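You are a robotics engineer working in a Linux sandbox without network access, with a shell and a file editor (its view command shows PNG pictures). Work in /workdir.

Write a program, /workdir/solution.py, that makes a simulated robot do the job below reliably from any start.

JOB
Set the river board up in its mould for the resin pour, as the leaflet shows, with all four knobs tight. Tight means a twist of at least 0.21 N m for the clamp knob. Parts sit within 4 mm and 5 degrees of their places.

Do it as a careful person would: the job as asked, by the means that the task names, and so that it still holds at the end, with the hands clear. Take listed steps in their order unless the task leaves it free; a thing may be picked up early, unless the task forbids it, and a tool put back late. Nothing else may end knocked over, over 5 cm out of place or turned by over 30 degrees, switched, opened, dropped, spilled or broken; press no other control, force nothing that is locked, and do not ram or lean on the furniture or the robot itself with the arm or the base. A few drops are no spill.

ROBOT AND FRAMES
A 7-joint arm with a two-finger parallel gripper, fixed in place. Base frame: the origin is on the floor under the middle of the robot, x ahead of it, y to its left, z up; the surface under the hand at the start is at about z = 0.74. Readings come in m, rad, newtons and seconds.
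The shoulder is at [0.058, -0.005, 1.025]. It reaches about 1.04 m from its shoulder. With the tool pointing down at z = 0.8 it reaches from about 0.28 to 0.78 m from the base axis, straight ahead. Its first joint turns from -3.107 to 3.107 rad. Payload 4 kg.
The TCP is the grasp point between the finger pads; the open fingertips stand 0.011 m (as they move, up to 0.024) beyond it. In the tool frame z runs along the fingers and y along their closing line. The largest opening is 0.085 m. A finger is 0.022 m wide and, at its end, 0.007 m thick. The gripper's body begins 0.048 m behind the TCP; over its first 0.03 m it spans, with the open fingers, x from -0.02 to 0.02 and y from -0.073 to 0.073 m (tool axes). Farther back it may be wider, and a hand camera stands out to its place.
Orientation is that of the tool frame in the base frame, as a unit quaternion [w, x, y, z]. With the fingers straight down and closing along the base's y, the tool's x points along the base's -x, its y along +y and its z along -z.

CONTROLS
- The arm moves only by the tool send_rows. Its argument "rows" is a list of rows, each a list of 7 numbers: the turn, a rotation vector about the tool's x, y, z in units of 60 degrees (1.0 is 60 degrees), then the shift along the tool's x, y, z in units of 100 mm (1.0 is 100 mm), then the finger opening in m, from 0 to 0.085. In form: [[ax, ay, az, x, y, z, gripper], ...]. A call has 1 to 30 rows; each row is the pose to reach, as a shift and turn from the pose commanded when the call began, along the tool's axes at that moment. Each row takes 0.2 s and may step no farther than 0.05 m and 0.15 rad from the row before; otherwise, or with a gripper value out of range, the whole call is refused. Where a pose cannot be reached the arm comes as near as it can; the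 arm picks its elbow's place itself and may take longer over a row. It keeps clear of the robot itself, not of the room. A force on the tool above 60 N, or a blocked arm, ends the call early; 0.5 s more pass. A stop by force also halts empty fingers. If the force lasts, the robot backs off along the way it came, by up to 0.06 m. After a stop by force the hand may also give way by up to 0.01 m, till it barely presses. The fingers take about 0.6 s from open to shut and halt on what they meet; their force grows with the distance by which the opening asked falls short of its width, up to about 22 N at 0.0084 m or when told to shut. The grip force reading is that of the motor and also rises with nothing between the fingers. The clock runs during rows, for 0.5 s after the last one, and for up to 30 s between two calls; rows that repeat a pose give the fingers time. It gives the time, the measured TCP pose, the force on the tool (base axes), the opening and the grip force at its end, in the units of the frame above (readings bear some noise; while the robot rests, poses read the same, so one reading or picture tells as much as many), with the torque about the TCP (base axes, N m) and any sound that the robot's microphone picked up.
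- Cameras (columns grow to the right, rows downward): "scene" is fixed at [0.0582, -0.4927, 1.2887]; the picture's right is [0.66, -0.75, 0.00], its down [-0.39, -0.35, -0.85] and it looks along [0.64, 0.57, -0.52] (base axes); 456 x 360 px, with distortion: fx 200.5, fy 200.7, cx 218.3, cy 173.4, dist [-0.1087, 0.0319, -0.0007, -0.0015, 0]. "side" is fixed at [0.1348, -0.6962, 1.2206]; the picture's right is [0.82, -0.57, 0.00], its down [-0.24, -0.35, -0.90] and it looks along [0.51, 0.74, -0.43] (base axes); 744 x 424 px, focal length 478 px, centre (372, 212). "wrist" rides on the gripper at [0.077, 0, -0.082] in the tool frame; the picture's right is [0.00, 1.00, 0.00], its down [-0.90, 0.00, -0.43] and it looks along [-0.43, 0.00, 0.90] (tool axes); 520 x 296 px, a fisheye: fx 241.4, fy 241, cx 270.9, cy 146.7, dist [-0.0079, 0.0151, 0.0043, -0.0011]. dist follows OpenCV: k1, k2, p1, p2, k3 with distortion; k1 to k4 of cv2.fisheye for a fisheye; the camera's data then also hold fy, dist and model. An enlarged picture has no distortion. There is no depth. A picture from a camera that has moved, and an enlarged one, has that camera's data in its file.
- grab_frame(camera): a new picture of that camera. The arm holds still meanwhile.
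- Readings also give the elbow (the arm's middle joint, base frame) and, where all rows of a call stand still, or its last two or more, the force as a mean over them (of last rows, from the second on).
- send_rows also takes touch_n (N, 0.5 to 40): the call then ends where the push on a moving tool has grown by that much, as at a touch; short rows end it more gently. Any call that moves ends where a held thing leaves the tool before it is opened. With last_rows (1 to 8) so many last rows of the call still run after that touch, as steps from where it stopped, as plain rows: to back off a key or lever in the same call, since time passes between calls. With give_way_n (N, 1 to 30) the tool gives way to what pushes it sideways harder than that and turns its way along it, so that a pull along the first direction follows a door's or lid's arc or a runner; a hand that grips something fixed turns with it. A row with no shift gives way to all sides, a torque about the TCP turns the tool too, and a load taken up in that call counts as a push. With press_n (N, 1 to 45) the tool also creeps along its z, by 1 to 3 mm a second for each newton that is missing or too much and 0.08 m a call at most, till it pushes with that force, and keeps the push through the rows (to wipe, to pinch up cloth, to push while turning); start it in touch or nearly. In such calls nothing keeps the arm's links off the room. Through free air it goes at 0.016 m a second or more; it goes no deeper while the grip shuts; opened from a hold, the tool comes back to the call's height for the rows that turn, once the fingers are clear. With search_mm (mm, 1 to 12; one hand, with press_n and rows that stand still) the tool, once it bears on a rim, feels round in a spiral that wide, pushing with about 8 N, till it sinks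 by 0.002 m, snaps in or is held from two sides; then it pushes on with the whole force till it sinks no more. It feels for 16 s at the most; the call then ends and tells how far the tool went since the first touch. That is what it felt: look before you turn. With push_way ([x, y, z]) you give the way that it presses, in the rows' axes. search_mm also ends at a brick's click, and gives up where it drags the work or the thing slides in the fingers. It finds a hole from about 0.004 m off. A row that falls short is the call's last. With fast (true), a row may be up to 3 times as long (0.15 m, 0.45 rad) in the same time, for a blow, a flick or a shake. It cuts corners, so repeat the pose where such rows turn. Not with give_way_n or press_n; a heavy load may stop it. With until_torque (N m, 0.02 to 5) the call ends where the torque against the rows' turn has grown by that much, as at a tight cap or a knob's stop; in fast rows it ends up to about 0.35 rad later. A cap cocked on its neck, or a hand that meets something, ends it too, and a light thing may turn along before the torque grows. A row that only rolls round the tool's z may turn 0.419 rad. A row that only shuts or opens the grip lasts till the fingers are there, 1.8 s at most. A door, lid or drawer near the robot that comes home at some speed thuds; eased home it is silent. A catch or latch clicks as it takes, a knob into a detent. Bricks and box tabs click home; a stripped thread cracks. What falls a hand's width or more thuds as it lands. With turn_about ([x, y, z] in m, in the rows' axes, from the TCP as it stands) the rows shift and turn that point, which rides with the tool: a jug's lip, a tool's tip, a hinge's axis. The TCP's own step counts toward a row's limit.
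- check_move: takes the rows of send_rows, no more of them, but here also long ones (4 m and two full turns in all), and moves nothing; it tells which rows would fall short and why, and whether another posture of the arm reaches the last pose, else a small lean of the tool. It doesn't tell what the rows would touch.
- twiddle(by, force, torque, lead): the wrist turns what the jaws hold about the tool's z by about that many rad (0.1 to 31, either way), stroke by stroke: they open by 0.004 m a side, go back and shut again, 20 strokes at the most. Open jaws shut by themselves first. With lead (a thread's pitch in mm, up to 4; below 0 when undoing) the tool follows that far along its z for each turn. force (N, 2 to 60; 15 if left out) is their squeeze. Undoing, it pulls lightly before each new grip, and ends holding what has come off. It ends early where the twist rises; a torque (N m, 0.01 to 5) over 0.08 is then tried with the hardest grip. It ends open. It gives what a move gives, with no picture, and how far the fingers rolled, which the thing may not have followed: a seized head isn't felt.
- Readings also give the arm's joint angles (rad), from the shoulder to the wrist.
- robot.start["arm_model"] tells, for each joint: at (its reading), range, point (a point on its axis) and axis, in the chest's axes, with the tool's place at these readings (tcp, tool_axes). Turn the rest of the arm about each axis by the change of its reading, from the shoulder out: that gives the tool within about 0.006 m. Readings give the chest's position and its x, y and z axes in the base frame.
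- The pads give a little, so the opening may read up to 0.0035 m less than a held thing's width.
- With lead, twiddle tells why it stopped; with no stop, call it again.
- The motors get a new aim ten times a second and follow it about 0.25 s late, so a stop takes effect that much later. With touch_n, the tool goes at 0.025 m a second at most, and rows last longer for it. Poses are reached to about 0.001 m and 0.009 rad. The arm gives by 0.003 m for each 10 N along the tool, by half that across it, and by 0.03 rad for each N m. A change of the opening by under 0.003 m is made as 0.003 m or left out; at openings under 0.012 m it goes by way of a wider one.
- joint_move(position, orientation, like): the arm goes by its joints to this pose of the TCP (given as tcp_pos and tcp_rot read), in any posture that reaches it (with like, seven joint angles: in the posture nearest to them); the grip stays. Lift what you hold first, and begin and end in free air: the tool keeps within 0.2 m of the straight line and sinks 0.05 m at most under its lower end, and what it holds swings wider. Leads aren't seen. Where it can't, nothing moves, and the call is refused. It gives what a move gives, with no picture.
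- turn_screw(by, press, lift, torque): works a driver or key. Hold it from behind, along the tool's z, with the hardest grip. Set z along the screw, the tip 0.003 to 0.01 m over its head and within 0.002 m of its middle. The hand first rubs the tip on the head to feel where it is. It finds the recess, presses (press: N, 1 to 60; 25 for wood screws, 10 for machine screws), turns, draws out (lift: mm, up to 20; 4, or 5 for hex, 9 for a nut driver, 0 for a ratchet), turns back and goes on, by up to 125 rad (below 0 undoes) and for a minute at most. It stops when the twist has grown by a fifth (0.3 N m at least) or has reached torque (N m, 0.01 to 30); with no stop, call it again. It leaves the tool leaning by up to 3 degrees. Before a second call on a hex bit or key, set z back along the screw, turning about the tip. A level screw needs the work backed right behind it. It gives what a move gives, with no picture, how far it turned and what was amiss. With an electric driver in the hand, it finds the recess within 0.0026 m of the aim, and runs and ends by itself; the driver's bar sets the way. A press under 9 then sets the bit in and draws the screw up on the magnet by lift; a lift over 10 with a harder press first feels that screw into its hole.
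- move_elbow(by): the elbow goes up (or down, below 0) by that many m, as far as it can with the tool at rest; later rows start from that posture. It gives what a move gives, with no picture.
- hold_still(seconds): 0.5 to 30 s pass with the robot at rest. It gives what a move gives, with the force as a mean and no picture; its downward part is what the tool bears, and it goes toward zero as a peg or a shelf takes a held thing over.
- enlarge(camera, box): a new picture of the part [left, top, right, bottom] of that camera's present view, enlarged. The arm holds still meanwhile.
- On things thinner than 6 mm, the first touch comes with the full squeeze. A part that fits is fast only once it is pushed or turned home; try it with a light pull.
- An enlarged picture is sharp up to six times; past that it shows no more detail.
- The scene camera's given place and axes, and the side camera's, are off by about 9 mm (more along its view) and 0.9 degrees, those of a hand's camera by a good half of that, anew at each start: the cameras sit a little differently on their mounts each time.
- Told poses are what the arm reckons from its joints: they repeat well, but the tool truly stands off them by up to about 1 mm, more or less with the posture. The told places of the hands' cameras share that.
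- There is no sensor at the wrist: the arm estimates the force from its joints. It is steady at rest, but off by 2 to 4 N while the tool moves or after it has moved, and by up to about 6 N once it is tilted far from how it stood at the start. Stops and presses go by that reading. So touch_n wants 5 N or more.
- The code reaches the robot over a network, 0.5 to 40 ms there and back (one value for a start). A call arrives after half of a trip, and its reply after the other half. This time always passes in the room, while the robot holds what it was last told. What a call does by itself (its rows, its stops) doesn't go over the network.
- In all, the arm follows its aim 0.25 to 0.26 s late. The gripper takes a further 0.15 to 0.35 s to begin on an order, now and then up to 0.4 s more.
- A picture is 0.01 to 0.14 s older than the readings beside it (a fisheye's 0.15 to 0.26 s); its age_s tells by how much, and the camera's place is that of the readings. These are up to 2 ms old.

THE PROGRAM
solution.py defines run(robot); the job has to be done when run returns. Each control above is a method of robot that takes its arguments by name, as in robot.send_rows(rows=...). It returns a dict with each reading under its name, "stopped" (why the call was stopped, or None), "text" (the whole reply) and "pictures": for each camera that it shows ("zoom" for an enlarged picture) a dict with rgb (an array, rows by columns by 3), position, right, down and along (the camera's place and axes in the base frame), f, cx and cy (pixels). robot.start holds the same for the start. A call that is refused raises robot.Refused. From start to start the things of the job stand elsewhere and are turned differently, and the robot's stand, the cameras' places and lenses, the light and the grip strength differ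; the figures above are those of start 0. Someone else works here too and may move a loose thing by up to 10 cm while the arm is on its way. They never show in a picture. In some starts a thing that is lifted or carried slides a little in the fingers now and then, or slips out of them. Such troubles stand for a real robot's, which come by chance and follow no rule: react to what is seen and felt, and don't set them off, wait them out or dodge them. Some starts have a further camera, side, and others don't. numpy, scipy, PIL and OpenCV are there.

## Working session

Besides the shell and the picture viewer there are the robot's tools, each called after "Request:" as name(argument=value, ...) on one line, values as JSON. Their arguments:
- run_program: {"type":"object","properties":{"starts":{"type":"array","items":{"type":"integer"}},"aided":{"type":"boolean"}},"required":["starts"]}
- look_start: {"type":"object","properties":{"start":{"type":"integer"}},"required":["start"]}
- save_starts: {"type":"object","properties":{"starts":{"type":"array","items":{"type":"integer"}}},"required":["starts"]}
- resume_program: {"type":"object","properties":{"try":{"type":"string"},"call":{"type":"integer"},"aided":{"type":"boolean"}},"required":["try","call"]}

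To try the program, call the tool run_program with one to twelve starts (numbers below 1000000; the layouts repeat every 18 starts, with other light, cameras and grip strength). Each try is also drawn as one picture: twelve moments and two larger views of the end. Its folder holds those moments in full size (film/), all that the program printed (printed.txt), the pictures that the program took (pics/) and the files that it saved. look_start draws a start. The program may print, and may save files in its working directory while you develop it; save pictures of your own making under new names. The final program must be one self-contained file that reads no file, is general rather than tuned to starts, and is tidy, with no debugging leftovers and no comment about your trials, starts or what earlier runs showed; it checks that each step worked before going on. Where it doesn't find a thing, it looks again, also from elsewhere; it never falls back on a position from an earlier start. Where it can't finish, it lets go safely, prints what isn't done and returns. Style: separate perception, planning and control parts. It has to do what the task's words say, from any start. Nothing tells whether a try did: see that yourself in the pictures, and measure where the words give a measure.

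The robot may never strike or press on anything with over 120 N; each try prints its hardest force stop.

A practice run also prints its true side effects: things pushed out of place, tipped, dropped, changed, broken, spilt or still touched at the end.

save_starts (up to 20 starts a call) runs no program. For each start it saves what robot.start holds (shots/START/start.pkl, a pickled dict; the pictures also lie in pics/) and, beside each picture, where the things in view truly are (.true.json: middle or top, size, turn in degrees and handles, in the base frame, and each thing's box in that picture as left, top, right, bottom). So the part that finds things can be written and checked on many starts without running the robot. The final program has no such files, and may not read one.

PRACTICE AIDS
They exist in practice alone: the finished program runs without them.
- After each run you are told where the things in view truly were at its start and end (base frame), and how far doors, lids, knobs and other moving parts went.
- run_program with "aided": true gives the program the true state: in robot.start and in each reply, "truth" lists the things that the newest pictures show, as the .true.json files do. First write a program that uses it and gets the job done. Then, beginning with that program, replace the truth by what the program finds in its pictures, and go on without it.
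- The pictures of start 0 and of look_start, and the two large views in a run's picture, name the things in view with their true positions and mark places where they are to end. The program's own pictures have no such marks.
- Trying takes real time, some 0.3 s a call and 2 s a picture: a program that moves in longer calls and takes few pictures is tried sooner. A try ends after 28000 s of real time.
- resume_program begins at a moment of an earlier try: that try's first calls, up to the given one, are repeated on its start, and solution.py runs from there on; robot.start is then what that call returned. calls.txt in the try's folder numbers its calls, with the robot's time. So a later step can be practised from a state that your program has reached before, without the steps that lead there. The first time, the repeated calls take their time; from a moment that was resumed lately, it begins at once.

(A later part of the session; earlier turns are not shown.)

```bash
cd /workdir && cat src/6_control.py src/7_job.py
```

```text
# ======================================================================================
# Control
# ======================================================================================

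FAR_BOX, NEAR_BOX, FINGER_BOX = [140, 0, 400, 190], [110, 0, 430, 230], [130, 60, 410, 296]
SURVEY = ((-35, 0.47, 10), (-42, 0.66, 18), (-12, 0.66, 18), (18, 0.66, 18), (48, 0.66, 18), (45, 0.47, 10),
          (5, 0.47, 10))             # the camera's bearing, its distance from the robot and the tool's lean
SURVEY_HEIGHT = 0.45
HOVER = 0.083                        # how high above the base plate a part is looked at before it goes in
KNOB_GRIP = 0.0185                   # the TCP's height over the middle of a knob that is being turned
TIGHT_TWIST, FIRM_TWIST = 0.21, 0.3  # N m: what counts as tight, and what the knobs are turned to


class Setback(Exception):
    """A step didn't go as planned."""


def line(start, end, step=0.045):
    """The poses of a straight move, in rows of that length."""
    distance, angle = apart(start, end)
    count = int(max(distance / step, angle / 0.12) - 1e-6) + 1
    return [blend(start, end, (i + 1) / count) for i in range(count)]


class Arm:
    """The robot's controls in terms of poses. aim is the pose that was last commanded."""

    def __init__(self, robot):
        self.robot, self.opening = robot, MAX_OPENING
        self.read(robot.start)
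        self.aim = self.tool

    def read(self, reply):
        self.tool = pose(Rotation.from_quat(np.roll(reply["tcp_rot"], -1)).as_matrix(), reply["tcp_pos"])
        self.joints, self.width = np.array(reply["joint angles"]), reply["width"]
        self.force = np.array(reply["contact_force"])
        return reply

    def send(self, rows, **options):
        """Goes through poses that are a row apart. False if the arm was stopped or fell short."""
        for first in range(0, len(rows), 20):
            start, batch = self.aim, rows[first:first + 20]
            steps = [inverse(start) @ frame for frame in batch]
            numbers = [[*rotation_vector(step) / (60 * DEG), *step[:3, 3] * 10, self.opening] for step in steps]
            reply = self.read(self.robot.send_rows(rows=np.array(numbers).tolist(), **options))
            self.aim = batch[-1]
            off, turned = apart(self.aim, self.tool)
            if reply["stopped"] or off > 4 * MM or turned > 0.03:
                self.aim = self.tool
                if turned < 0.02:
                    way = unit(batch[-1][:3, 3] - start[:3, 3])
                    near = start[:3, 3] + way * ((self.tool[:3, 3] - start[:3, 3]) @ way)
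                    if np.linalg.norm(near - self.tool[:3, 3]) < 3 * MM:
                        self.aim = pose(batch[-1][:3, :3], near)
                return False
        return True

    def follow(self, path):
        """Goes along closely spaced poses in rows as long as are allowed."""
        rows = [self.aim]
        for frame, after in zip(path, path[1:] + [None]):
            if after is None or len(line(rows[-1], after)) > 1:
                rows += line(rows[-1], frame)
        return self.send(rows[1:])

    def go(self, end, step=0.045, **options):
        return self.send(line(self.aim, end, step), **options)

    def go_exactly(self, end):
        """Goes to a pose and takes out what it can of the error that the readings show."""
        if self.send(line(self.aim, end, 0.02) + [end]):
            off = np.abs(end[:3, 3] - self.tool[:3, 3]).max()
            if off > 0.8 * MM or np.abs(rotation_vector(inverse(self.tool) @ end)).max() > 0.007:
                self.aim = blend(end, self.tool, 0.6)
                self.send([end] * 2)

    def jump(self, end, posture):
        """Goes to a pose by the joints, which also puts the arm in that posture."""
        orientation = np.roll(Rotation.from_matrix(end[:3, :3]).as_quat(), 1)
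        self.read(self.robot.joint_move(position=end[:3, 3].tolist(), orientation=orientation.tolist(),
                                        like=posture.tolist()))
        self.aim = end if apart(end, self.tool)[0] < 2 * MM else self.tool

    def feel_in(self, force, reach):
        """Presses straight down and feels round for the way in."""
        self.send([self.aim] * 2, press_n=force, search_mm=reach, push_way=(-Z @ self.aim[:3, :3]).tolist())
        self.aim = self.tool

    def grip(self, opening):
        self.opening = opening
        self.send([self.aim])

    def twiddle(self, angle, torque, lead=0):
        """Turns what is between the fingers clockwise, and leaves them open. True if it met that torque."""
        reply = self.read(self.robot.twiddle(by=angle, force=22, torque=torque, **({"lead": lead} if lead else {})))
        self.aim, self.opening = self.tool, self.width
        return "torque asked" in (reply["stopped"] or "")

    def picture(self, box):
        self.read(self.robot.hold_still(seconds=0.6))
        return self.robot.enlarge(camera="wrist", box=box)["pictures"]["zoom"]


class Worker:
    """Looks at things, takes them and sets them down. held is the thing in the hand, in the tool's frame."""

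    def __init__(self, robot):
        self.arm, self.scene = Arm(robot), Scene()
        self.planner, self.sight = Planner(robot.start, self.scene), self.scene.sight
        self.gains, self.held = None, None

    # Moving about

    def bodies(self):
        return hand(max(self.arm.width, self.arm.opening)) + ([self.held] if self.held else [])

    def check_hold(self):
        if self.held and self.arm.width < 4 * MM:
            raise Setback(f"the {self.held.kind.name} slipped out of the fingers")

    def travel(self, end):
        obstacles = self.planner.obstacles()
        for rise in (0, 0.05, 0.1):
            if rise:
                self.arm.go(self.planner.arm.within_reach(shift(rise * Z) @ self.arm.aim), touch_n=15)
            path = self.planner.route(self.arm.aim, self.arm.joints[6], end, self.bodies(), obstacles)
            arrived = path and self.arm.follow(path)
            self.check_hold()
            if arrived:
                return
        raise Setback("the arm couldn't get there")

    # Looking

    def view(self, box=NEAR_BOX):
        return View(self.arm.picture(box), self.arm.width, self.gains)

    def look_at(self, target, distance, sides=(0,), heading=0):
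        """Views of a place from above, shifted sideways by each of sides."""
        tools = self.planner.viewpoints(target, distance, heading, sides, self.bodies(), self.planner.obstacles())
        if tools is None:
            raise Setback("there is no way to look at that place")
        views = []
        for tool in tools:
            self.travel(tool)
            views.append(self.view(FAR_BOX))
        return views

    def survey(self, turn=0):
        """Views of the whole table, taken from a ring of places that is turned by that many degrees."""
        pictures = []
        for bearing, distance, lean in SURVEY:
            ahead = spin((bearing + turn) * DEG * Z, self.planner.arm.shoulder * (1, 1, 0))
            tool = (ahead @ shift((distance, 0, TABLE_HEIGHT + SURVEY_HEIGHT)) @ DOWN @ spin(lean * DEG * Y)
                    @ shift(-TOLD_MOUNT[:3, 3]))
            if self.gains is None and not pictures:
                self.arm.jump(tool, self.planner.arm.solve(tool)[0])
            else:
                self.travel(tool)
            pictures.append(self.arm.picture(FAR_BOX))
        self.gains = white_balance(pictures)
        return [View(picture, self.arm.width, self.gains) for picture in pictures]

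    def explore(self):
        """Finds the base, calibrates the camera on it, and finds everything else."""
        scene = self.scene
        for turn in (0, 10, -10):
            views = self.survey(turn)
            scene.base, self.sight.mount = None, TOLD_MOUNT
            scene.search_fixtures(views)
            if scene.base:
                base_view, = self.look_at(scene.base.position, 0.33)
                ahead = unit(self.arm.aim[:3, 0] * (1, 1, 0))
                self.travel(shift(scene.base.position + 0.07 * ahead + 0.12 * Z) @ align(X, ahead) @ DOWN)
                scene.base = self.sight.calibrate(scene.base, base_view, self.view(FINGER_BOX))
                if scene.base.quality > DOUBTFUL:
                    break
        else:
            raise Setback("the mould's base wasn't found")
        if scene.base.pose[:2, 1].sum() < 0:
            scene.base.pose = scene.base.pose @ HALF_TURN["z"]
        scene.search_fixtures(views)
        return views

    def inspect(self, thing, heading=0):
        """Measures a loose part from close by, and its neighbours with it."""
        views = self.look_at(thing.position, 0.2 + 0.75 * thing.shape.radius, (-0.04, 0.04), heading)
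        self.scene.review(views, thing)
        return views

    def look_at_mould(self, heading=0):
        return self.look_at(self.scene.base.position + 0.03 * Z, 0.29, (-0.04, 0.04), heading)

    # Handling

    def pick(self, thing, pickup, views):
        arm, back = self.arm, shift(-STANDOFF * Z)
        arm.grip(pickup.opening)
        self.travel(thing.pose @ pickup.tool @ back)
        view, others = self.view(), self.scene.things(thing)
        doubt = (1.5 * MM, 1.5 * MM, 0.7 * MM, 0.005, 0.005, 0.01)
        close = self.sight.refine(thing.kind, thing.pose, [view], others, doubt)
        if close.quality < PLAUSIBLE or apart(close.pose, thing.pose)[0] > 4 * MM:
            raise Setback(f"the {thing.kind.name} isn't where it was")
        thing.pose = self.sight.refine(thing.kind, close.pose, views + [view], others, doubt).pose
        tool = thing.pose @ pickup.tool
        arm.go(tool @ shift(-(pickup.grasp.bite + 0.008) * Z), 0.02)
        if not arm.go(tool, 0.004, touch_n=8) and apart(arm.tool, tool)[0] > 3 * MM:
            raise Setback(f"the fingers met something on their way to the {thing.kind.name}")
        arm.grip(0)
        if abs(arm.width + 1.5 * MM - pickup.grasp.width) > 5 * MM:
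            raise Setback(f"the fingers didn't close on the {thing.kind.name}")
        self.scene.loose.remove(thing)
        miss = inverse(arm.tool) @ tool          # the pads take out all of it but for what lies in their plane
        miss = spin(rotation_vector(miss) * Y, miss[:3, 3] * (1, 0, 1))
        self.held = Thing(thing.shape, miss @ inverse(pickup.grasp.tool), thing.kind)
        bottom = thing.corners()[:, 2].min()
        rise = max(self.planner.obstacles().top_near(thing, 4 * MM) - bottom, 0) + 0.025
        arm.go(self.planner.arm.within_reach(shift(rise * Z) @ arm.aim), 0.012)
        self.check_hold()

    def measure_held(self, view):
        held = self.sight.in_hand(self.held, view)
        self.check_hold()
        if held.quality > PLAUSIBLE:
            self.held = held

    def tool_for(self, goal):
        """The tool's pose that brings the held thing to a goal, or to its like that needs the least turn."""
        kind, now = self.held.kind, self.arm.aim @ self.held.pose
        if kind.is_round and abs(goal[2, 2]) > 0.9:
            goal = pose(align(now[:3, 2], np.sign(now[2, 2]) * Z)[:3, :3] @ now[:3, :3], goal[:3, 3])
        return goal @ inverse(self.held.pose)

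    def lower(self, tool, entry):
        """Feels its way down to a pose, slowly where the part enters and where it lands.
        Returns how far above that pose it was stopped."""
        heights = [entry + 4 * MM, entry - 4 * MM, 3 * MM, -6 * MM] if entry > 8 * MM else [entry + 4 * MM, -6 * MM]
        marks = [shift(height * Z) @ tool for height in heights]
        self.arm.go_exactly(marks[0])
        self.check_hold()
        rows = [row for start, end, step in zip(marks, marks[1:], (2 * MM, 5 * MM, 2 * MM))
                for row in line(start, end, step)]
        self.arm.send(rows, touch_n=10)
        self.check_hold()
        return self.arm.tool[2, 3] - tool[2, 3]

    def release(self, opening):
        """Lets go and backs off. Returns the thing as it was left."""
        thing = Thing(self.held.shape, self.arm.tool @ self.held.pose, self.held.kind)
        self.held = None
        self.arm.grip(opening)
        self.arm.go(self.arm.aim @ shift(-STANDOFF * Z), 0.015)
        return thing

    def set_down(self, goal, opening):
        """Leaves the held thing at a free place."""
        self.travel(shift(0.03 * Z) @ goal @ inverse(self.held.pose))
        self.measure_held(self.view())
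        self.lower(self.tool_for(goal), 4 * MM)
        thing = self.release(opening)
        self.scene.loose.append(thing)
        return thing

    def put_aside(self):
        """Sets the held thing down at a free place, the way up that it is."""
        thing = Thing(self.held.shape, self.arm.aim @ self.held.pose, self.held.kind)
        spare = self.planner.spare_place(thing, inverse(self.held.pose), self.arm.width)
        if spare is None:
            raise Setback(f"there is no free place for the {thing.kind.name}")
        self.set_down(*spare)

    def let_go(self):
        """Lowers the held thing onto whatever is under it and leaves it there."""
        bottom = self.held.moved(self.arm.aim).corners()[:, 2].min()
        self.arm.go(shift((self.sight.table - bottom - 5 * MM) * Z) @ self.arm.aim, 5 * MM, touch_n=8)
        self.scene.loose.append(self.release(min(self.arm.width + 0.01, MAX_OPENING)))

    def insert(self, slot, transfer):
        """Brings the held part into its slot; a slab goes in beside it."""
        scene, kind = self.scene, slot.kind
        like = inverse(entry_pose(scene, slot)) @ transfer.goal
        seat = (THREAD_LENGTH + 2.5 if kind is KNOB else 2.5) * MM
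        for _ in range(6):
            goal = entry_pose(scene, slot) @ like
            tool, hover = goal @ inverse(self.held.pose), shift(hover_height(slot) * Z)
            side = np.copysign(1, tool[:3, 1] @ (scene.base.position - goal[:3, 3])) * tool[:3, 1]
            self.travel(self.planner.arm.within_reach(shift(0.03 * side) @ hover @ tool))
            view = self.view()
            self.measure_held(view)
            scene.measure_guides(slot, view, self.held.moved(view.tool))
            tool = self.tool_for(entry_pose(scene, slot) @ like)
            self.arm.go(hover @ tool)
            if self.lower(tool, slot.entry) > seat:
                self.arm.feel_in(10, 3)
                self.check_hold()
            if self.arm.tool[2, 3] - tool[2, 3] < max(seat, min(slot.entry / 3, 0.01)):
                return
            self.arm.go(shift((hover @ tool - self.arm.aim)[2, 3] * Z) @ self.arm.aim, 0.012)
        raise Setback(f"the {kind.name} didn't go in")

    def push_home(self, slot, slab):
        """Pushes a slab against its wall with the shut fingers in its middle notch."""
        side = np.sign(slot.slide)
        floor = (PALE_NOTCH_FLOORS if slab.kind is PALE_SLAB else DARK_NOTCH_FLOORS)[1]
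        notch = levelled(slab.pose) @ shift((0, side * (SLAB_BACK - floor - 15) * MM, 3 * MM + fingertip(0)))
        tool = min((notch @ spin(yaw * DEG * Z) @ DOWN for yaw in (90, -90)),
                   key=lambda tool: abs(self.planner.arm.solve(tool)[0][6]))
        self.arm.grip(0)
        self.travel(shift(0.04 * Z) @ tool)
        self.arm.go_exactly(shift(0.012 * Z) @ tool)
        if self.arm.go(tool, 2 * MM, touch_n=8):
            way = side * self.scene.base.pose[:3, 1]
            gap = (self.scene.goal(slot)[:3, 3] - slab.position) @ way
            self.arm.go(shift((gap + 5 * MM) * way) @ tool, 2 * MM, touch_n=8)
            self.arm.go(shift(-3 * MM * way) @ self.arm.aim)
        self.arm.go(shift(0.05 * Z) @ self.arm.aim)

    def screw_down(self, slot):
        """Runs the knob that sits on a slot's stud down its thread and tightens it. True if it then
        holds against the twist that counts as tight."""
        arm = self.arm
        heading = align(X, unit(arm.aim[:3, 0] * (1, 1, 0)))
        seated = shift(self.scene.goal(slot)[:3, 3] + KNOB_GRIP * Z) @ heading @ DOWN
        start = shift(THREAD_LENGTH * MM * Z) @ seated
        arm.go(shift(0.02 * Z) @ start)
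        arm.go_exactly(start)
        for _ in range(6):
            turns = ((arm.tool[2, 3] - seated[2, 3]) / MM + 3) / THREAD_PITCH
            if turns < 0.2 or arm.twiddle(min(turns * 2 * np.pi, 31), FIRM_TWIST, THREAD_PITCH):
                break
        arm.twiddle(1.2, 1.3 * FIRM_TWIST)
        tight = arm.twiddle(1, 1.1 * TIGHT_TWIST)
        arm.go(shift(STANDOFF * Z) @ arm.aim, 0.015)
        return tight


def hover_height(slot):
    """How far above its place a part passes over the studs."""
    return HOVER - Body(slot.kind.shape, slot.pose).corners()[:, 2].min()


def entry_pose(scene, slot):
    """Where a part is set down: in its slot, or beside it if it is to be pushed there."""
    return shift(-slot.slide * scene.base.pose[:3, 1]) @ scene.goal(slot)


# ======================================================================================
# Job
# ======================================================================================

TRIES_PER_SLOT = 10


class Job:
    """Fills the mould's slots in the leaflet's order."""

    def __init__(self, robot):
        self.worker = Worker(robot)
        self.scene, self.planner, self.arm = self.worker.scene, self.worker.planner, self.worker.arm
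        self.setbacks = (Setback, robot.Refused)
        self.surveys, self.tight = 0, set()

    def begin(self):
        self.scene.search_parts(self.worker.explore())

    def look_around(self):
        """Surveys the table anew, each time from other places."""
        self.surveys += 1
        if self.surveys % 3 == 0:
            self.scene.rejected.clear()
        views = self.worker.survey((-1) ** self.surveys * 4 * (self.surveys % 5))
        self.scene.review(views)
        self.scene.search_parts(views)

    def choose(self, kind):
        """A loose part of that kind, as measured from close by, and the views that show it."""
        for _ in range(6):
            parts = [thing for thing in self.scene.loose if thing.kind is kind]
            if not parts:
                self.look_around()
                continue
            part = max(parts, key=lambda thing: thing.quality + 0.3 * upward(thing)[2] - 0.2 * thing.setbacks)
            with self.blaming(part):
                views = self.worker.inspect(part, (0, 60, -60)[part.setbacks])
            if part in self.scene.loose:
                return part, views
            self.scene.reject(part)
        raise Setback(f"no {kind.name} was found")

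    @contextlib.contextmanager
    def blaming(self, part):
        """Counts a setback against a find; after three of them it is given up."""
        try:
            yield
        except Setback:
            part.setbacks += 1
            if part.setbacks == 3:
                self.scene.reject(part)
            raise

    def fetch(self, slot):
        """Takes a part for the slot, after setting it down the right way up as often as that needs.
        Returns the planned transfer, or None if a part turns out to sit in the slot already."""
        worker, kind = self.worker, slot.kind
        part, views = self.choose(kind)
        for _ in range(6):
            if self.scene.claim(slot, part):
                return None
            goals = [entry_pose(self.scene, slot) @ turn for turn in kind.same]
            with self.blaming(part):
                transfer = upward(part)[2] > 0 and self.planner.transfer(part, goals, 30 * DEG, hover_height(slot))
                plan = transfer or self.planner.staging(part, next_rests(upward(part)) + (upward(part),))
                if plan is None:
                    raise Setback(f"there is no way to take the {kind.name}")
                worker.pick(part, plan.pickup, views)
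            if transfer:
                return transfer
            part = worker.set_down(plan.goal, plan.opening)
            views = worker.inspect(part)
            if part not in self.scene.loose:
                part, views = self.choose(kind)
        raise Setback(f"the {kind.name} couldn't be turned the right way up")

    def fill(self, slot):
        worker, scene = self.worker, self.scene
        transfer = self.fetch(slot)
        if transfer is None:
            return
        worker.insert(slot, transfer)
        left = worker.release(transfer.opening)
        if slot.kind is KNOB and worker.screw_down(slot):
            self.tight.add(slot)
            scene.placed[slot] = Thing(KNOB.shape, scene.goal(slot), KNOB, 1)
            return
        if slot.slide:
            worker.push_home(slot, left)
        for heading in (0, 60, -60):
            views = worker.look_at_mould(heading)
            part = scene.find_at(slot, views, scene.goal(slot))
            if scene.claim(slot, part):
                return
            if slot.slide:
                part = max((scene.find_at(slot, views, blend(scene.goal(slot), entry_pose(scene, slot), share))
                            for share in (0, 0.3, 0.6, 1)), key=lambda thing: thing.quality)
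                if part.quality > GOOD:
                    worker.push_home(slot, part)
            elif part.quality > GOOD:
                break
        scene.search_near(left.position, slot.kind, views)
        raise Setback(f"the {slot.kind.name} doesn't sit in its place")

    def recover(self):
        """Empties the hand and gets it clear; looks for a part that has slipped out of it."""
        worker, arm = self.worker, self.arm
        if worker.held and arm.width > 4 * MM:
            worker.put_aside()
        elif worker.held:
            lost, worker.held = worker.held.moved(arm.tool), None
            kind = next(kind for kind in KIT if kind.shape is lost.shape)
            arm.go(self.planner.arm.within_reach(shift(STANDOFF * Z) @ arm.aim), 0.015)
            arm.grip(MAX_OPENING)
            place = lost.position * (1, 1, 0) + self.scene.base.position * Z
            self.scene.search_near(place, kind, worker.look_at(place, 0.33, (-0.05, 0.05)))
        elif self.planner.obstacles().clearance(worker.bodies(), arm.aim, 0.02) < 0.02:
            arm.grip(min(arm.width + 0.01, MAX_OPENING))
            arm.go(arm.aim @ shift(-STANDOFF * Z), 0.015)

    def complete(self, slot):
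        """Works on a slot until it is filled, or gives up."""
        for attempt in range(TRIES_PER_SLOT):
            try:
                if attempt:
                    self.recover()
                self.fill(slot)
                return True
            except self.setbacks as setback:
                print(f"Setback: {setback}.")
        return False

    def undone(self):
        """What is left to do, in words."""
        counts = {name: sum(slot not in self.scene.placed for slot in slots) for name, slots in STEPS.items()}
        loose = sum(slot in self.scene.placed and slot not in self.tight for slot in STEPS["knobs"])
        return [f"{count} of the {name} not in place" for name, count in counts.items() if count] + [
            f"{loose} of the knobs not tight"] * bool(loose)

    def finish(self):
        """Lets go of what is still held and lifts the hand clear."""
        worker = self.worker
        if worker.held and self.arm.width > 4 * MM:
            worker.let_go()
        worker.held = None
        self.arm.go(self.planner.arm.within_reach(shift(0.08 * Z) @ self.arm.aim), touch_n=15)

    def do(self):
        try:
            self.begin()
            all(self.complete(slot) for slot in itertools.chain(*STEPS.values()))
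        except self.setbacks as setback:
            print(f"Setback: {setback}.")
        self.finish()
        print("Not done: " + "; ".join(self.undone()) if self.undone() else "The board is set up and its knobs are tight.")


def run(robot):
    Job(robot).do()
```

```bash
cd /workdir && cat src/1_geometry.py src/2_models.py
```

```text
"""Sets the river board up in its mould, as the leaflet shows, and tightens the four knobs.

The parts of this file:
  geometry    poses and solid shapes
  models      the kit, the place of each part in the mould, and the robot's hand
  perception  finds the shapes in the hand camera's pictures and measures their poses
  planning    postures, grasps and clear paths
  control     moves of the arm, picking and placing
  job         the leaflet's steps, each checked before the next
"""
import contextlib
import functools
import itertools
from dataclasses import dataclass

import cv2
import numpy as np
from scipy import fft, ndimage, spatial
from scipy.spatial.transform import Rotation

# ======================================================================================
# Geometry
# ======================================================================================

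MM = 0.001
DEG = np.pi / 180
X, Y, Z = np.eye(3)


def unit(v):
    return v / np.maximum(np.linalg.norm(v, axis=-1, keepdims=True), 1e-12)


def pose(turn=None, position=(0, 0, 0)):
    frame = np.eye(4)
    if turn is not None:
        frame[:3, :3] = turn
    frame[:3, 3] = position
    return frame


def shift(position):
    return pose(position=position)


def spin(rotation_vector, position=(0, 0, 0)):
    return pose(cv2.Rodrigues(np.array(rotation_vector, float))[0], position)


def frame_of(axes, position):
    """The pose with these x, y and z axes, which may be rounded."""
    return pose(Rotation.from_matrix(np.transpose(axes)).as_matrix(), position)


def rotation_vector(frame):
    return Rotation.from_matrix(frame[:3, :3]).as_rotvec()


def inverse(frame):
    return pose(frame[:3, :3].T, -frame[:3, :3].T @ frame[:3, 3])


def carry(frame, points):
    return points @ frame[:3, :3].T + frame[:3, 3]


def nudge(frame, step, axes=np.eye(3)):
    """The frame shifted by step[:3] and turned about its own origin by step[3:], along these axes."""
    return pose(spin(axes @ step[3:])[:3, :3] @ frame[:3, :3], frame[:3, 3] + axes @ step[:3])


def apart(a, b):
    """Distance and angle between two poses."""
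    return np.linalg.norm(a[:3, 3] - b[:3, 3]), np.linalg.norm(rotation_vector(inverse(a) @ b))


def blend(a, b, share):
    step = inverse(a) @ b
    return a @ spin(rotation_vector(step) * share, step[:3, 3] * share)


def align(source, target):
    """The shortest turn that takes one direction to another."""
    axis = np.cross(source, target)
    if np.linalg.norm(axis) < 1e-9:
        axis = np.cross(source, Y if abs(source[0]) > 0.9 else X)
    return spin(unit(axis) * np.arccos(np.clip(source @ target, -1, 1)))


def levelled(frame):
    return pose(align(frame[:3, 2], Z)[:3, :3] @ frame[:3, :3], frame[:3, 3])


def rectangle(length, width):
    return np.array([(-1, -1), (1, -1), (1, 1), (-1, 1)]) * (length / 2, width / 2)


def circle(diameter, centre=(0, 0), sides=32):
    angles = np.arange(sides) * 2 * np.pi / sides
    return np.c_[np.cos(angles), np.sin(angles)] * diameter / 2 + centre


def spread(start, end, spacing):
    """Evenly spaced points between two points, without the ends."""
    count = max(1, round(np.linalg.norm(end - start) / spacing))
    return start + np.outer((np.arange(count) + 0.5) / count, end - start)


class Solid:
    """A counter-clockwise outline drawn out along z. Levels (inset, z), from the bottom up, give
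    its height, steps and bevels. The measures are given in mm and kept in m."""

    def __init__(self, outline, levels):
        self.outline = np.array(outline, float) * MM
        self.insets, self.heights = np.array(levels, float).T * MM
        self.sides = np.roll(self.outline, -1, 0) - self.outline
        self.outward = unit(self.sides[:, ::-1] * (1, -1))
        low = np.r_[self.outline.min(0), self.heights[0]]
        high = np.r_[self.outline.max(0), self.heights[-1]]
        self.middle, self.half = (low + high) / 2, (high - low) / 2

    def ring(self, level):
        before = np.roll(self.outward, 1, 0)
        mitre = (before + self.outward) / (1 + (before * self.outward).sum(1, keepdims=True))
        return np.c_[self.outline - self.insets[level] * mitre, np.full(len(mitre), self.heights[level])]

    def outline_distance(self, points):
        rel = points[:, None, :2] - self.outline
        along = np.clip((rel * self.sides).sum(2) / (self.sides ** 2).sum(1), 0, 1)
        gap = np.sqrt(((rel - along[..., None] * self.sides) ** 2).sum(2).min(1))
        spans = (rel[..., 1] < 0) != (np.roll(rel[..., 1], -1, 1) < 0)
        crossings = spans & ((rel * self.outward).sum(2) * self.sides[:, 1] < 0)
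        return np.where(crossings.sum(1) % 2, -gap, gap)

    def distance(self, points, reach):
        """Signed distance of points from the solid; only a lower bound where it exceeds reach."""
        excess = np.abs(points - self.middle) - self.half
        distance = excess.max(1)
        near = distance < reach
        if near.any():
            across = self.outline_distance(points[near]) + np.interp(points[near, 2], self.heights, self.insets)
            along = excess[near, 2]
            distance[near] = np.where((across > 0) & (along > 0), np.hypot(across, along), np.maximum(across, along))
        return distance

    def blocks(self, eye, points):
        """Which of the points the solid hides from the eye."""
        rays = points - eye
        rays[np.abs(rays) < 1e-9] = 1e-9
        bounds = (self.middle + np.array([[-1], [1]]) * self.half - eye)[:, None] / rays
        enter = np.maximum(bounds.min(0).max(1), 0)
        leave = np.minimum(bounds.max(0).min(1), 1)
        hidden = (leave - enter) * np.linalg.norm(rays, axis=1) > MM
        if hidden.any():
            shares = np.linspace(enter[hidden], leave[hidden], 9)[1:-1]
            depth = self.distance((eye + shares[..., None] * rays[hidden]).reshape(-1, 3), 0)
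            hidden[hidden] = depth.reshape(shares.shape).min(0) < -0.3 * MM
        return hidden

    def normals(self):
        """The face normals, side by side, of the bottom, of each band between two levels and of the top."""
        bands = [unit(np.c_[self.outward * rise, np.full(len(self.outward), step)])
                 for step, rise in zip(np.diff(self.insets), np.diff(self.heights))]
        return [np.tile(-Z, (len(self.outline), 1)), *bands, np.tile(Z, (len(self.outline), 1))]

    def edges(self):
        """The convex edges: both ends and the normals of the two faces that meet there."""
        normals = self.normals()
        for level in range(len(self.heights)):
            ring, below, above = self.ring(level), normals[level], normals[level + 1]
            if above[0, 2] > below[0, 2]:
                yield from zip(ring, np.roll(ring, -1, 0), below, above)
            if level and abs(below[0, 2]) < 0.1:
                for edge in zip(self.ring(level - 1), ring, np.roll(below, 1, 0), below):
                    if np.cross(edge[2], edge[3])[2] > 0:
                        yield edge

    def faces(self, spacing):
        """Points all over the surface, with their normals."""
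        normals, last = self.normals(), len(self.heights) - 1
        for level in range(last):
            low, high = self.ring(level), self.ring(level + 1)
            for i, normal in enumerate(normals[level + 1]):
                j = (i + 1) % len(low)
                for start, end in zip(spread(low[i], high[i], spacing), spread(low[j], high[j], spacing)):
                    yield from ((point, normal) for point in spread(start, end, spacing))
        xs, ys = (spread(self.middle[[i]] - self.half[i], self.middle[[i]] + self.half[i], spacing) for i in (0, 1))
        grid = np.array(list(itertools.product(xs[:, 0], ys[:, 0])))
        for level, normal in ((0, -Z), (last, Z)):
            inside = grid[self.outline_distance(grid) < -self.insets[level] - MM]
            yield from ((np.r_[point, self.heights[level]], normal) for point in inside)


def block(x, y, z):
    """A box, given by its range along each axis in mm."""
    return Solid(rectangle(x[1] - x[0], y[1] - y[0]) + (np.mean(x), np.mean(y)), [(0, z[0]), (0, z[1])])


def prism(outline, height, bevel=0):
    top = height / 2
    if not bevel:
        return Solid(outline, [(0, -top), (0, top)])
    return Solid(outline, [(bevel, -top), (0, bevel - top), (0, top - bevel), (bevel, top)])


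class Shape:
    """Solids, and round marks (diameter, x, y, z in mm) such as holes on their top or bottom faces."""

    def __init__(self, solids, colour="any", marks=(), spacing=3):
        self.solids, self.colour = solids, colour
        edges = [edge for solid in solids for edge in solid.edges()]
        for diameter, x, y, z in marks:
            rim = np.c_[circle(diameter, (x, y), 24), np.full(24, z)] * MM
            edges += [(a, b, np.sign(z) * Z, np.sign(z) * Z) for a, b in zip(rim, np.roll(rim, -1, 0))]
        samples = np.array([(point, unit(end - start), first, second) for start, end, first, second in edges
                            for point in spread(start, end, spacing * MM)])
        self.edge_points, self.edge_ways, self.edge_faces = samples[:, 0], samples[:, 1], samples[:, 2:]
        bend = (samples[:, 2] * samples[:, 3]).sum(1)
        self.is_mark = (samples[:, 2] == samples[:, 3]).all(1)
        self.is_sharp = (bend < 0.6) | self.is_mark
        faces = np.array([face for solid in solids for face in solid.faces(1.5 * spacing * MM)])
        self.face_points, self.face_normals = faces[:, 0], faces[:, 1]
        self.corners = np.vstack([solid.ring(level) for solid in solids for level in range(len(solid.heights))])
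        self.cloud = np.vstack([self.face_points, self.edge_points[~self.is_mark], self.corners])
        self.size = np.ptp(self.corners, axis=0)
        self.radius = np.linalg.norm(self.corners, axis=1).max()


@dataclass(eq=False)
class Body:
    """A shape at a pose."""
    shape: Shape
    pose: np.ndarray

    @property
    def position(self):
        return self.pose[:3, 3]

    def moved(self, frame):
        return Body(self.shape, frame @ self.pose)

    def cloud(self):
        return carry(self.pose, self.shape.cloud)

    def corners(self):
        return carry(self.pose, self.shape.corners)

    def distance(self, points, reach):
        local = carry(inverse(self.pose), points)
        return np.min([solid.distance(local, reach) for solid in self.shape.solids], axis=0)

    def blocks(self, eye, points):
        back = inverse(self.pose)
        eye, points = carry(back, eye), carry(back, points)
        return np.any([solid.blocks(eye, points) for solid in self.shape.solids], axis=0)


# ======================================================================================
# Models (measures in mm)
# ======================================================================================

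TOLD_MOUNT = spin(90 * DEG * Z, (0.0769, 0, -0.0812)) @ spin(-25.5 * DEG * X)
MAX_OPENING = 0.085

FINGER_PAD = Shape([Solid([(-11, -37.5), (11, -37.5), (11, -5), (10.3, -2.5), (8.5, -0.7), (6, 0), (-6, 0),
                           (-8.5, -0.7), (-10.3, -2.5), (-11, -5)], [(0, -6.5), (0, 0)])], spacing=1.5)
FINGER_BACK = Shape([block((-8, 8), (6.5, 13), (-38, -7)), block((-14, 14), (2, 20), (-60, -38)),
                     block((-14, 14), (20, 35), (-60, -42))], spacing=20)
PALM = Shape([block((-20, 20), (-42, 42), (-100, -48)), block((-20, 20), (-75, 75), (-100, -55))], spacing=20)
WRIST = Shape([block((-56, -30), (-18, 18), (-122, -80)), block((30, 99), (-25, 25), (-122, -81)),
               block((30, 78), (-46, 46), (-168, -133)), Solid(circle(84, sides=12), [(0, -350), (0, -94)])],
              spacing=20)
COLUMN = Shape([Solid(circle(150, sides=12), [(0, -300), (0, 60)])], spacing=12)     # the robot, about its shoulder


def fingertip(opening):
    """How far the fingertips stand beyond the TCP: the fingers swing on links of 57 mm."""
    return np.sqrt(0.0572 ** 2 - (opening / 2 - 0.005) ** 2) - 0.0328


def gripper(opening):
    """The gripper's bodies in the tool frame: two pads, two finger backs and the palm."""
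    fingers = [spin(turn * Z) @ shift((0, opening / 2, fingertip(opening))) for turn in (0, np.pi)]
    return ([Body(FINGER_PAD, finger @ spin(90 * DEG * X)) for finger in fingers]
            + [Body(FINGER_BACK, finger) for finger in fingers] + [Body(PALM, np.eye(4))])


def hand(opening):
    return gripper(opening) + [Body(WRIST, np.eye(4))]


@dataclass(eq=False)
class Kind:
    """A kind of thing. Its length runs along x, and z points up when it stands as in the mould."""
    name: str
    shape: Shape
    count: int = 1
    same: tuple = (np.eye(4),)       # the turns that leave it as it was
    rests: tuple = (Z,)              # the directions that may point up when it lies about
    holds: tuple = (0,)              # where along x it can be gripped
    is_round: bool = False


HALF_TURN = {name: spin(np.pi * axis) for name, axis in zip("xyz", (X, Y, Z))}
ANY_WAY_ROUND = (np.eye(4), *HALF_TURN.values())
ROUND = tuple(spin(angle * DEG * Z) for angle in range(0, 360, 15))

STUDS = [(x, y) for y in (79, -79) for x in (95, -95)]
NOTCHES = (-48, 0, 48)
PALE_NOTCH_FLOORS, DARK_NOTCH_FLOORS = (28, 22, 18.8), (21.5, 27.5, 30.7)
SLAB_BACK = 22.4
THREAD_PITCH, THREAD_LENGTH = 1.25, 8.5


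def slab(colour, side, bank, floors):
    """A slab whose straight edge lies on that side of x. Its bank (x, width) and the floors of
    its dovetail notches are measured from that edge."""
    xs, widths = np.array(bank, float).T
    outline = [(124, 0), (-124, 0)] + [point for point in bank if min(abs(point[0] - x) for x in NOTCHES) > 12]
    for x, floor in zip(NOTCHES, floors):
        left, right = np.interp((x - 10.5, x + 10.5), xs, widths)
        at = next(i for i, point in enumerate(outline) if i > 1 and point[0] > x)
        outline[at:at] = [(x - 13 + (left - floor) / 8, left), (x - 13, floor),
                          (x + 13, floor), (x + 13 - (right - floor) / 8, right)]
    outline = [(x, side * (SLAB_BACK - width)) for x, width in outline][::side]
    rings = [(diameter, x, 0, 10) for diameter in (25.2, 28.6) for x in (-95, 95)]
    return Shape([prism(outline, 20)], colour, rings)


def holes(diameter, pitch, height):
    return [(diameter, x * pitch / 2, 0, z * height / 2) for x in (-1, 1) for z in (-1, 1)]


ALONG = (0, 20, -20, 40, -40, 60, -60)
BASE = Kind("base", Shape([block((-165, 165), (-100, 100), (-20, 0))]
                          + [Solid(circle(8, stud, 16), [(0, 0), (0, 70), (1, 71)]) for stud in STUDS],
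                          "white", spacing=4), same=(np.eye(4), HALF_TURN["z"]))
TRAYS = [Kind("tray", Shape([prism(rectangle(330, width), 8)], "grey", spacing=4), same=ANY_WAY_ROUND)
         for width in (270, 260)]
LEAFLET = Kind("leaflet", Shape([prism(rectangle(420, 297), 4)], "white", spacing=6),
               rests=(np.array([0, np.cos(30 * DEG), np.sin(30 * DEG)]),))
LONG_WALL = Kind("long wall", Shape([prism([
    (-150, -9), (150, -9), (150, 9), (137.4, 9), (137.4, 4), (124.6, 4), (124.6, 9),
    (-124.6, 9), (-124.6, 4), (-137.4, 4), (-137.4, 9), (-150, 9)], 40)], "blue", holes(9, 190, 40)),
    2, (np.eye(4), HALF_TURN["y"]), (Z, Y, -Y), ALONG)
SHORT_WALL = Kind("short wall", Shape([prism(rectangle(148.8, 12), 40, 1)], "blue"), 2, ANY_WAY_ROUND, (Z, Y), ALONG)
PALE_SLAB = Kind("pale slab", slab("pale", 1, [
    (-124, 49.4), (-117, 50.4), (-100, 53.8), (-86, 54.2), (-74, 54.8), (-66, 53.8), (-58, 51.6), (-37.5, 47.8),
    (-24, 44), (-10.5, 42.4), (10.5, 40.7), (20, 41.2), (30, 40.9), (37.5, 41.7), (58, 42.5), (76, 43.9),
    (93, 42.1), (109, 43.1), (124, 43.1)], PALE_NOTCH_FLOORS), rests=(Z, -Z, -Y, Y), holds=(24, -24))
DARK_SLAB = Kind("dark slab", slab("dark", -1, [
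    (-124, 44.6), (-117, 43.8), (-107, 42), (-91, 41), (-82, 39.2), (-75, 38.4), (-66, 39.4), (-59, 39.7),
    (-37.5, 42.9), (-30, 44.9), (-20, 46.5), (-10.5, 49.7), (10, 52.3), (25, 53.8), (32, 53.2), (37.5, 52.2),
    (58.5, 50.6), (67, 49), (76, 48), (88, 48.4), (101, 47.2), (111, 48.1), (118, 48.5), (124, 47.7)],
    DARK_NOTCH_FLOORS), rests=(Z, -Z, Y, -Y), holds=(24, -24))
KEY = Kind("key", Shape([prism([(-44, -12.5), (0, -7), (44, -12.5), (44, 12.5), (0, 7), (-44, 12.5)], 30, 1)],
                        "red", spacing=2), 3, ANY_WAY_ROUND, (Z, Y), (0, 15, -15, 30, -30))
PAD = Kind("pad", Shape([prism(circle(24), 20, 0.8)], "yellow", spacing=2), 4,
           ROUND + tuple(turn @ HALF_TURN["x"] for turn in ROUND), (Z, X), is_round=True)
BAR = Kind("bar", Shape([prism(rectangle(192, 22), 16)], "steel", holes(10.4, 158, 16)),
           2, ANY_WAY_ROUND, (Z, Y), ALONG[:5])
KNOB = Kind("knob", Shape([Solid(circle(29.4), [(6.7, -13), (6.7, -7), (0, -7), (0, 7)])], "black",
                          [(9.5, 0, 0, 7), (8, 0, 0, -13)], spacing=2), 4, ROUND, (Z, X, -Z), is_round=True)
KIT = (LONG_WALL, PALE_SLAB, DARK_SLAB, BAR, SHORT_WALL, KEY, PAD, KNOB)


@dataclass(eq=False)
class Slot:
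    """A part's place in the mould's frame."""
    kind: Kind
    pose: np.ndarray
    entry: float                     # how far above its place the part meets what guides it
    guides: tuple = ()               # the kinds of part that guide its ends
    slide: float = 0                 # how far along y it is pushed after it has been set down


def slot_at(kind, x, y, z, yaw, entry, guides=(), slide=0):
    return Slot(kind, spin(yaw * DEG * Z, np.array([x, y, z]) * MM), entry * MM, guides, slide * MM)


SLABS = (PALE_SLAB, DARK_SLAB)
STEPS = {
    "long walls": [slot_at(LONG_WALL, 0, 79, 20, 180, 71), slot_at(LONG_WALL, 0, -79, 20, 0, 71)],
    "short walls": [slot_at(SHORT_WALL, x, 0, 20, 90, 40, (LONG_WALL,)) for x in (131, -131)],
    "slabs": [slot_at(kind, 0, side * 47.2, 10, 0, 40, (SHORT_WALL,), side * 19) for kind, side in zip(SLABS, (1, -1))],
    "keys": [slot_at(KEY, NOTCHES[i], (DARK_NOTCH_FLOORS[i] - PALE_NOTCH_FLOORS[i]) / 2, 15, 90, 20, SLABS)
             for i in (1, 0, 2)],
    "pads": [slot_at(PAD, x, y, 30, 0, 20, SLABS) for y in (47.2, -47.2) for x in (95, -95)],
    "bars": [slot_at(BAR, x, 0, 48, 90, 31, (LONG_WALL,)) for x in (95, -95)],
    "knobs": [slot_at(KNOB, x, y, 69, 0, 15, (LONG_WALL,)) for x, y in STUDS],
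}
```

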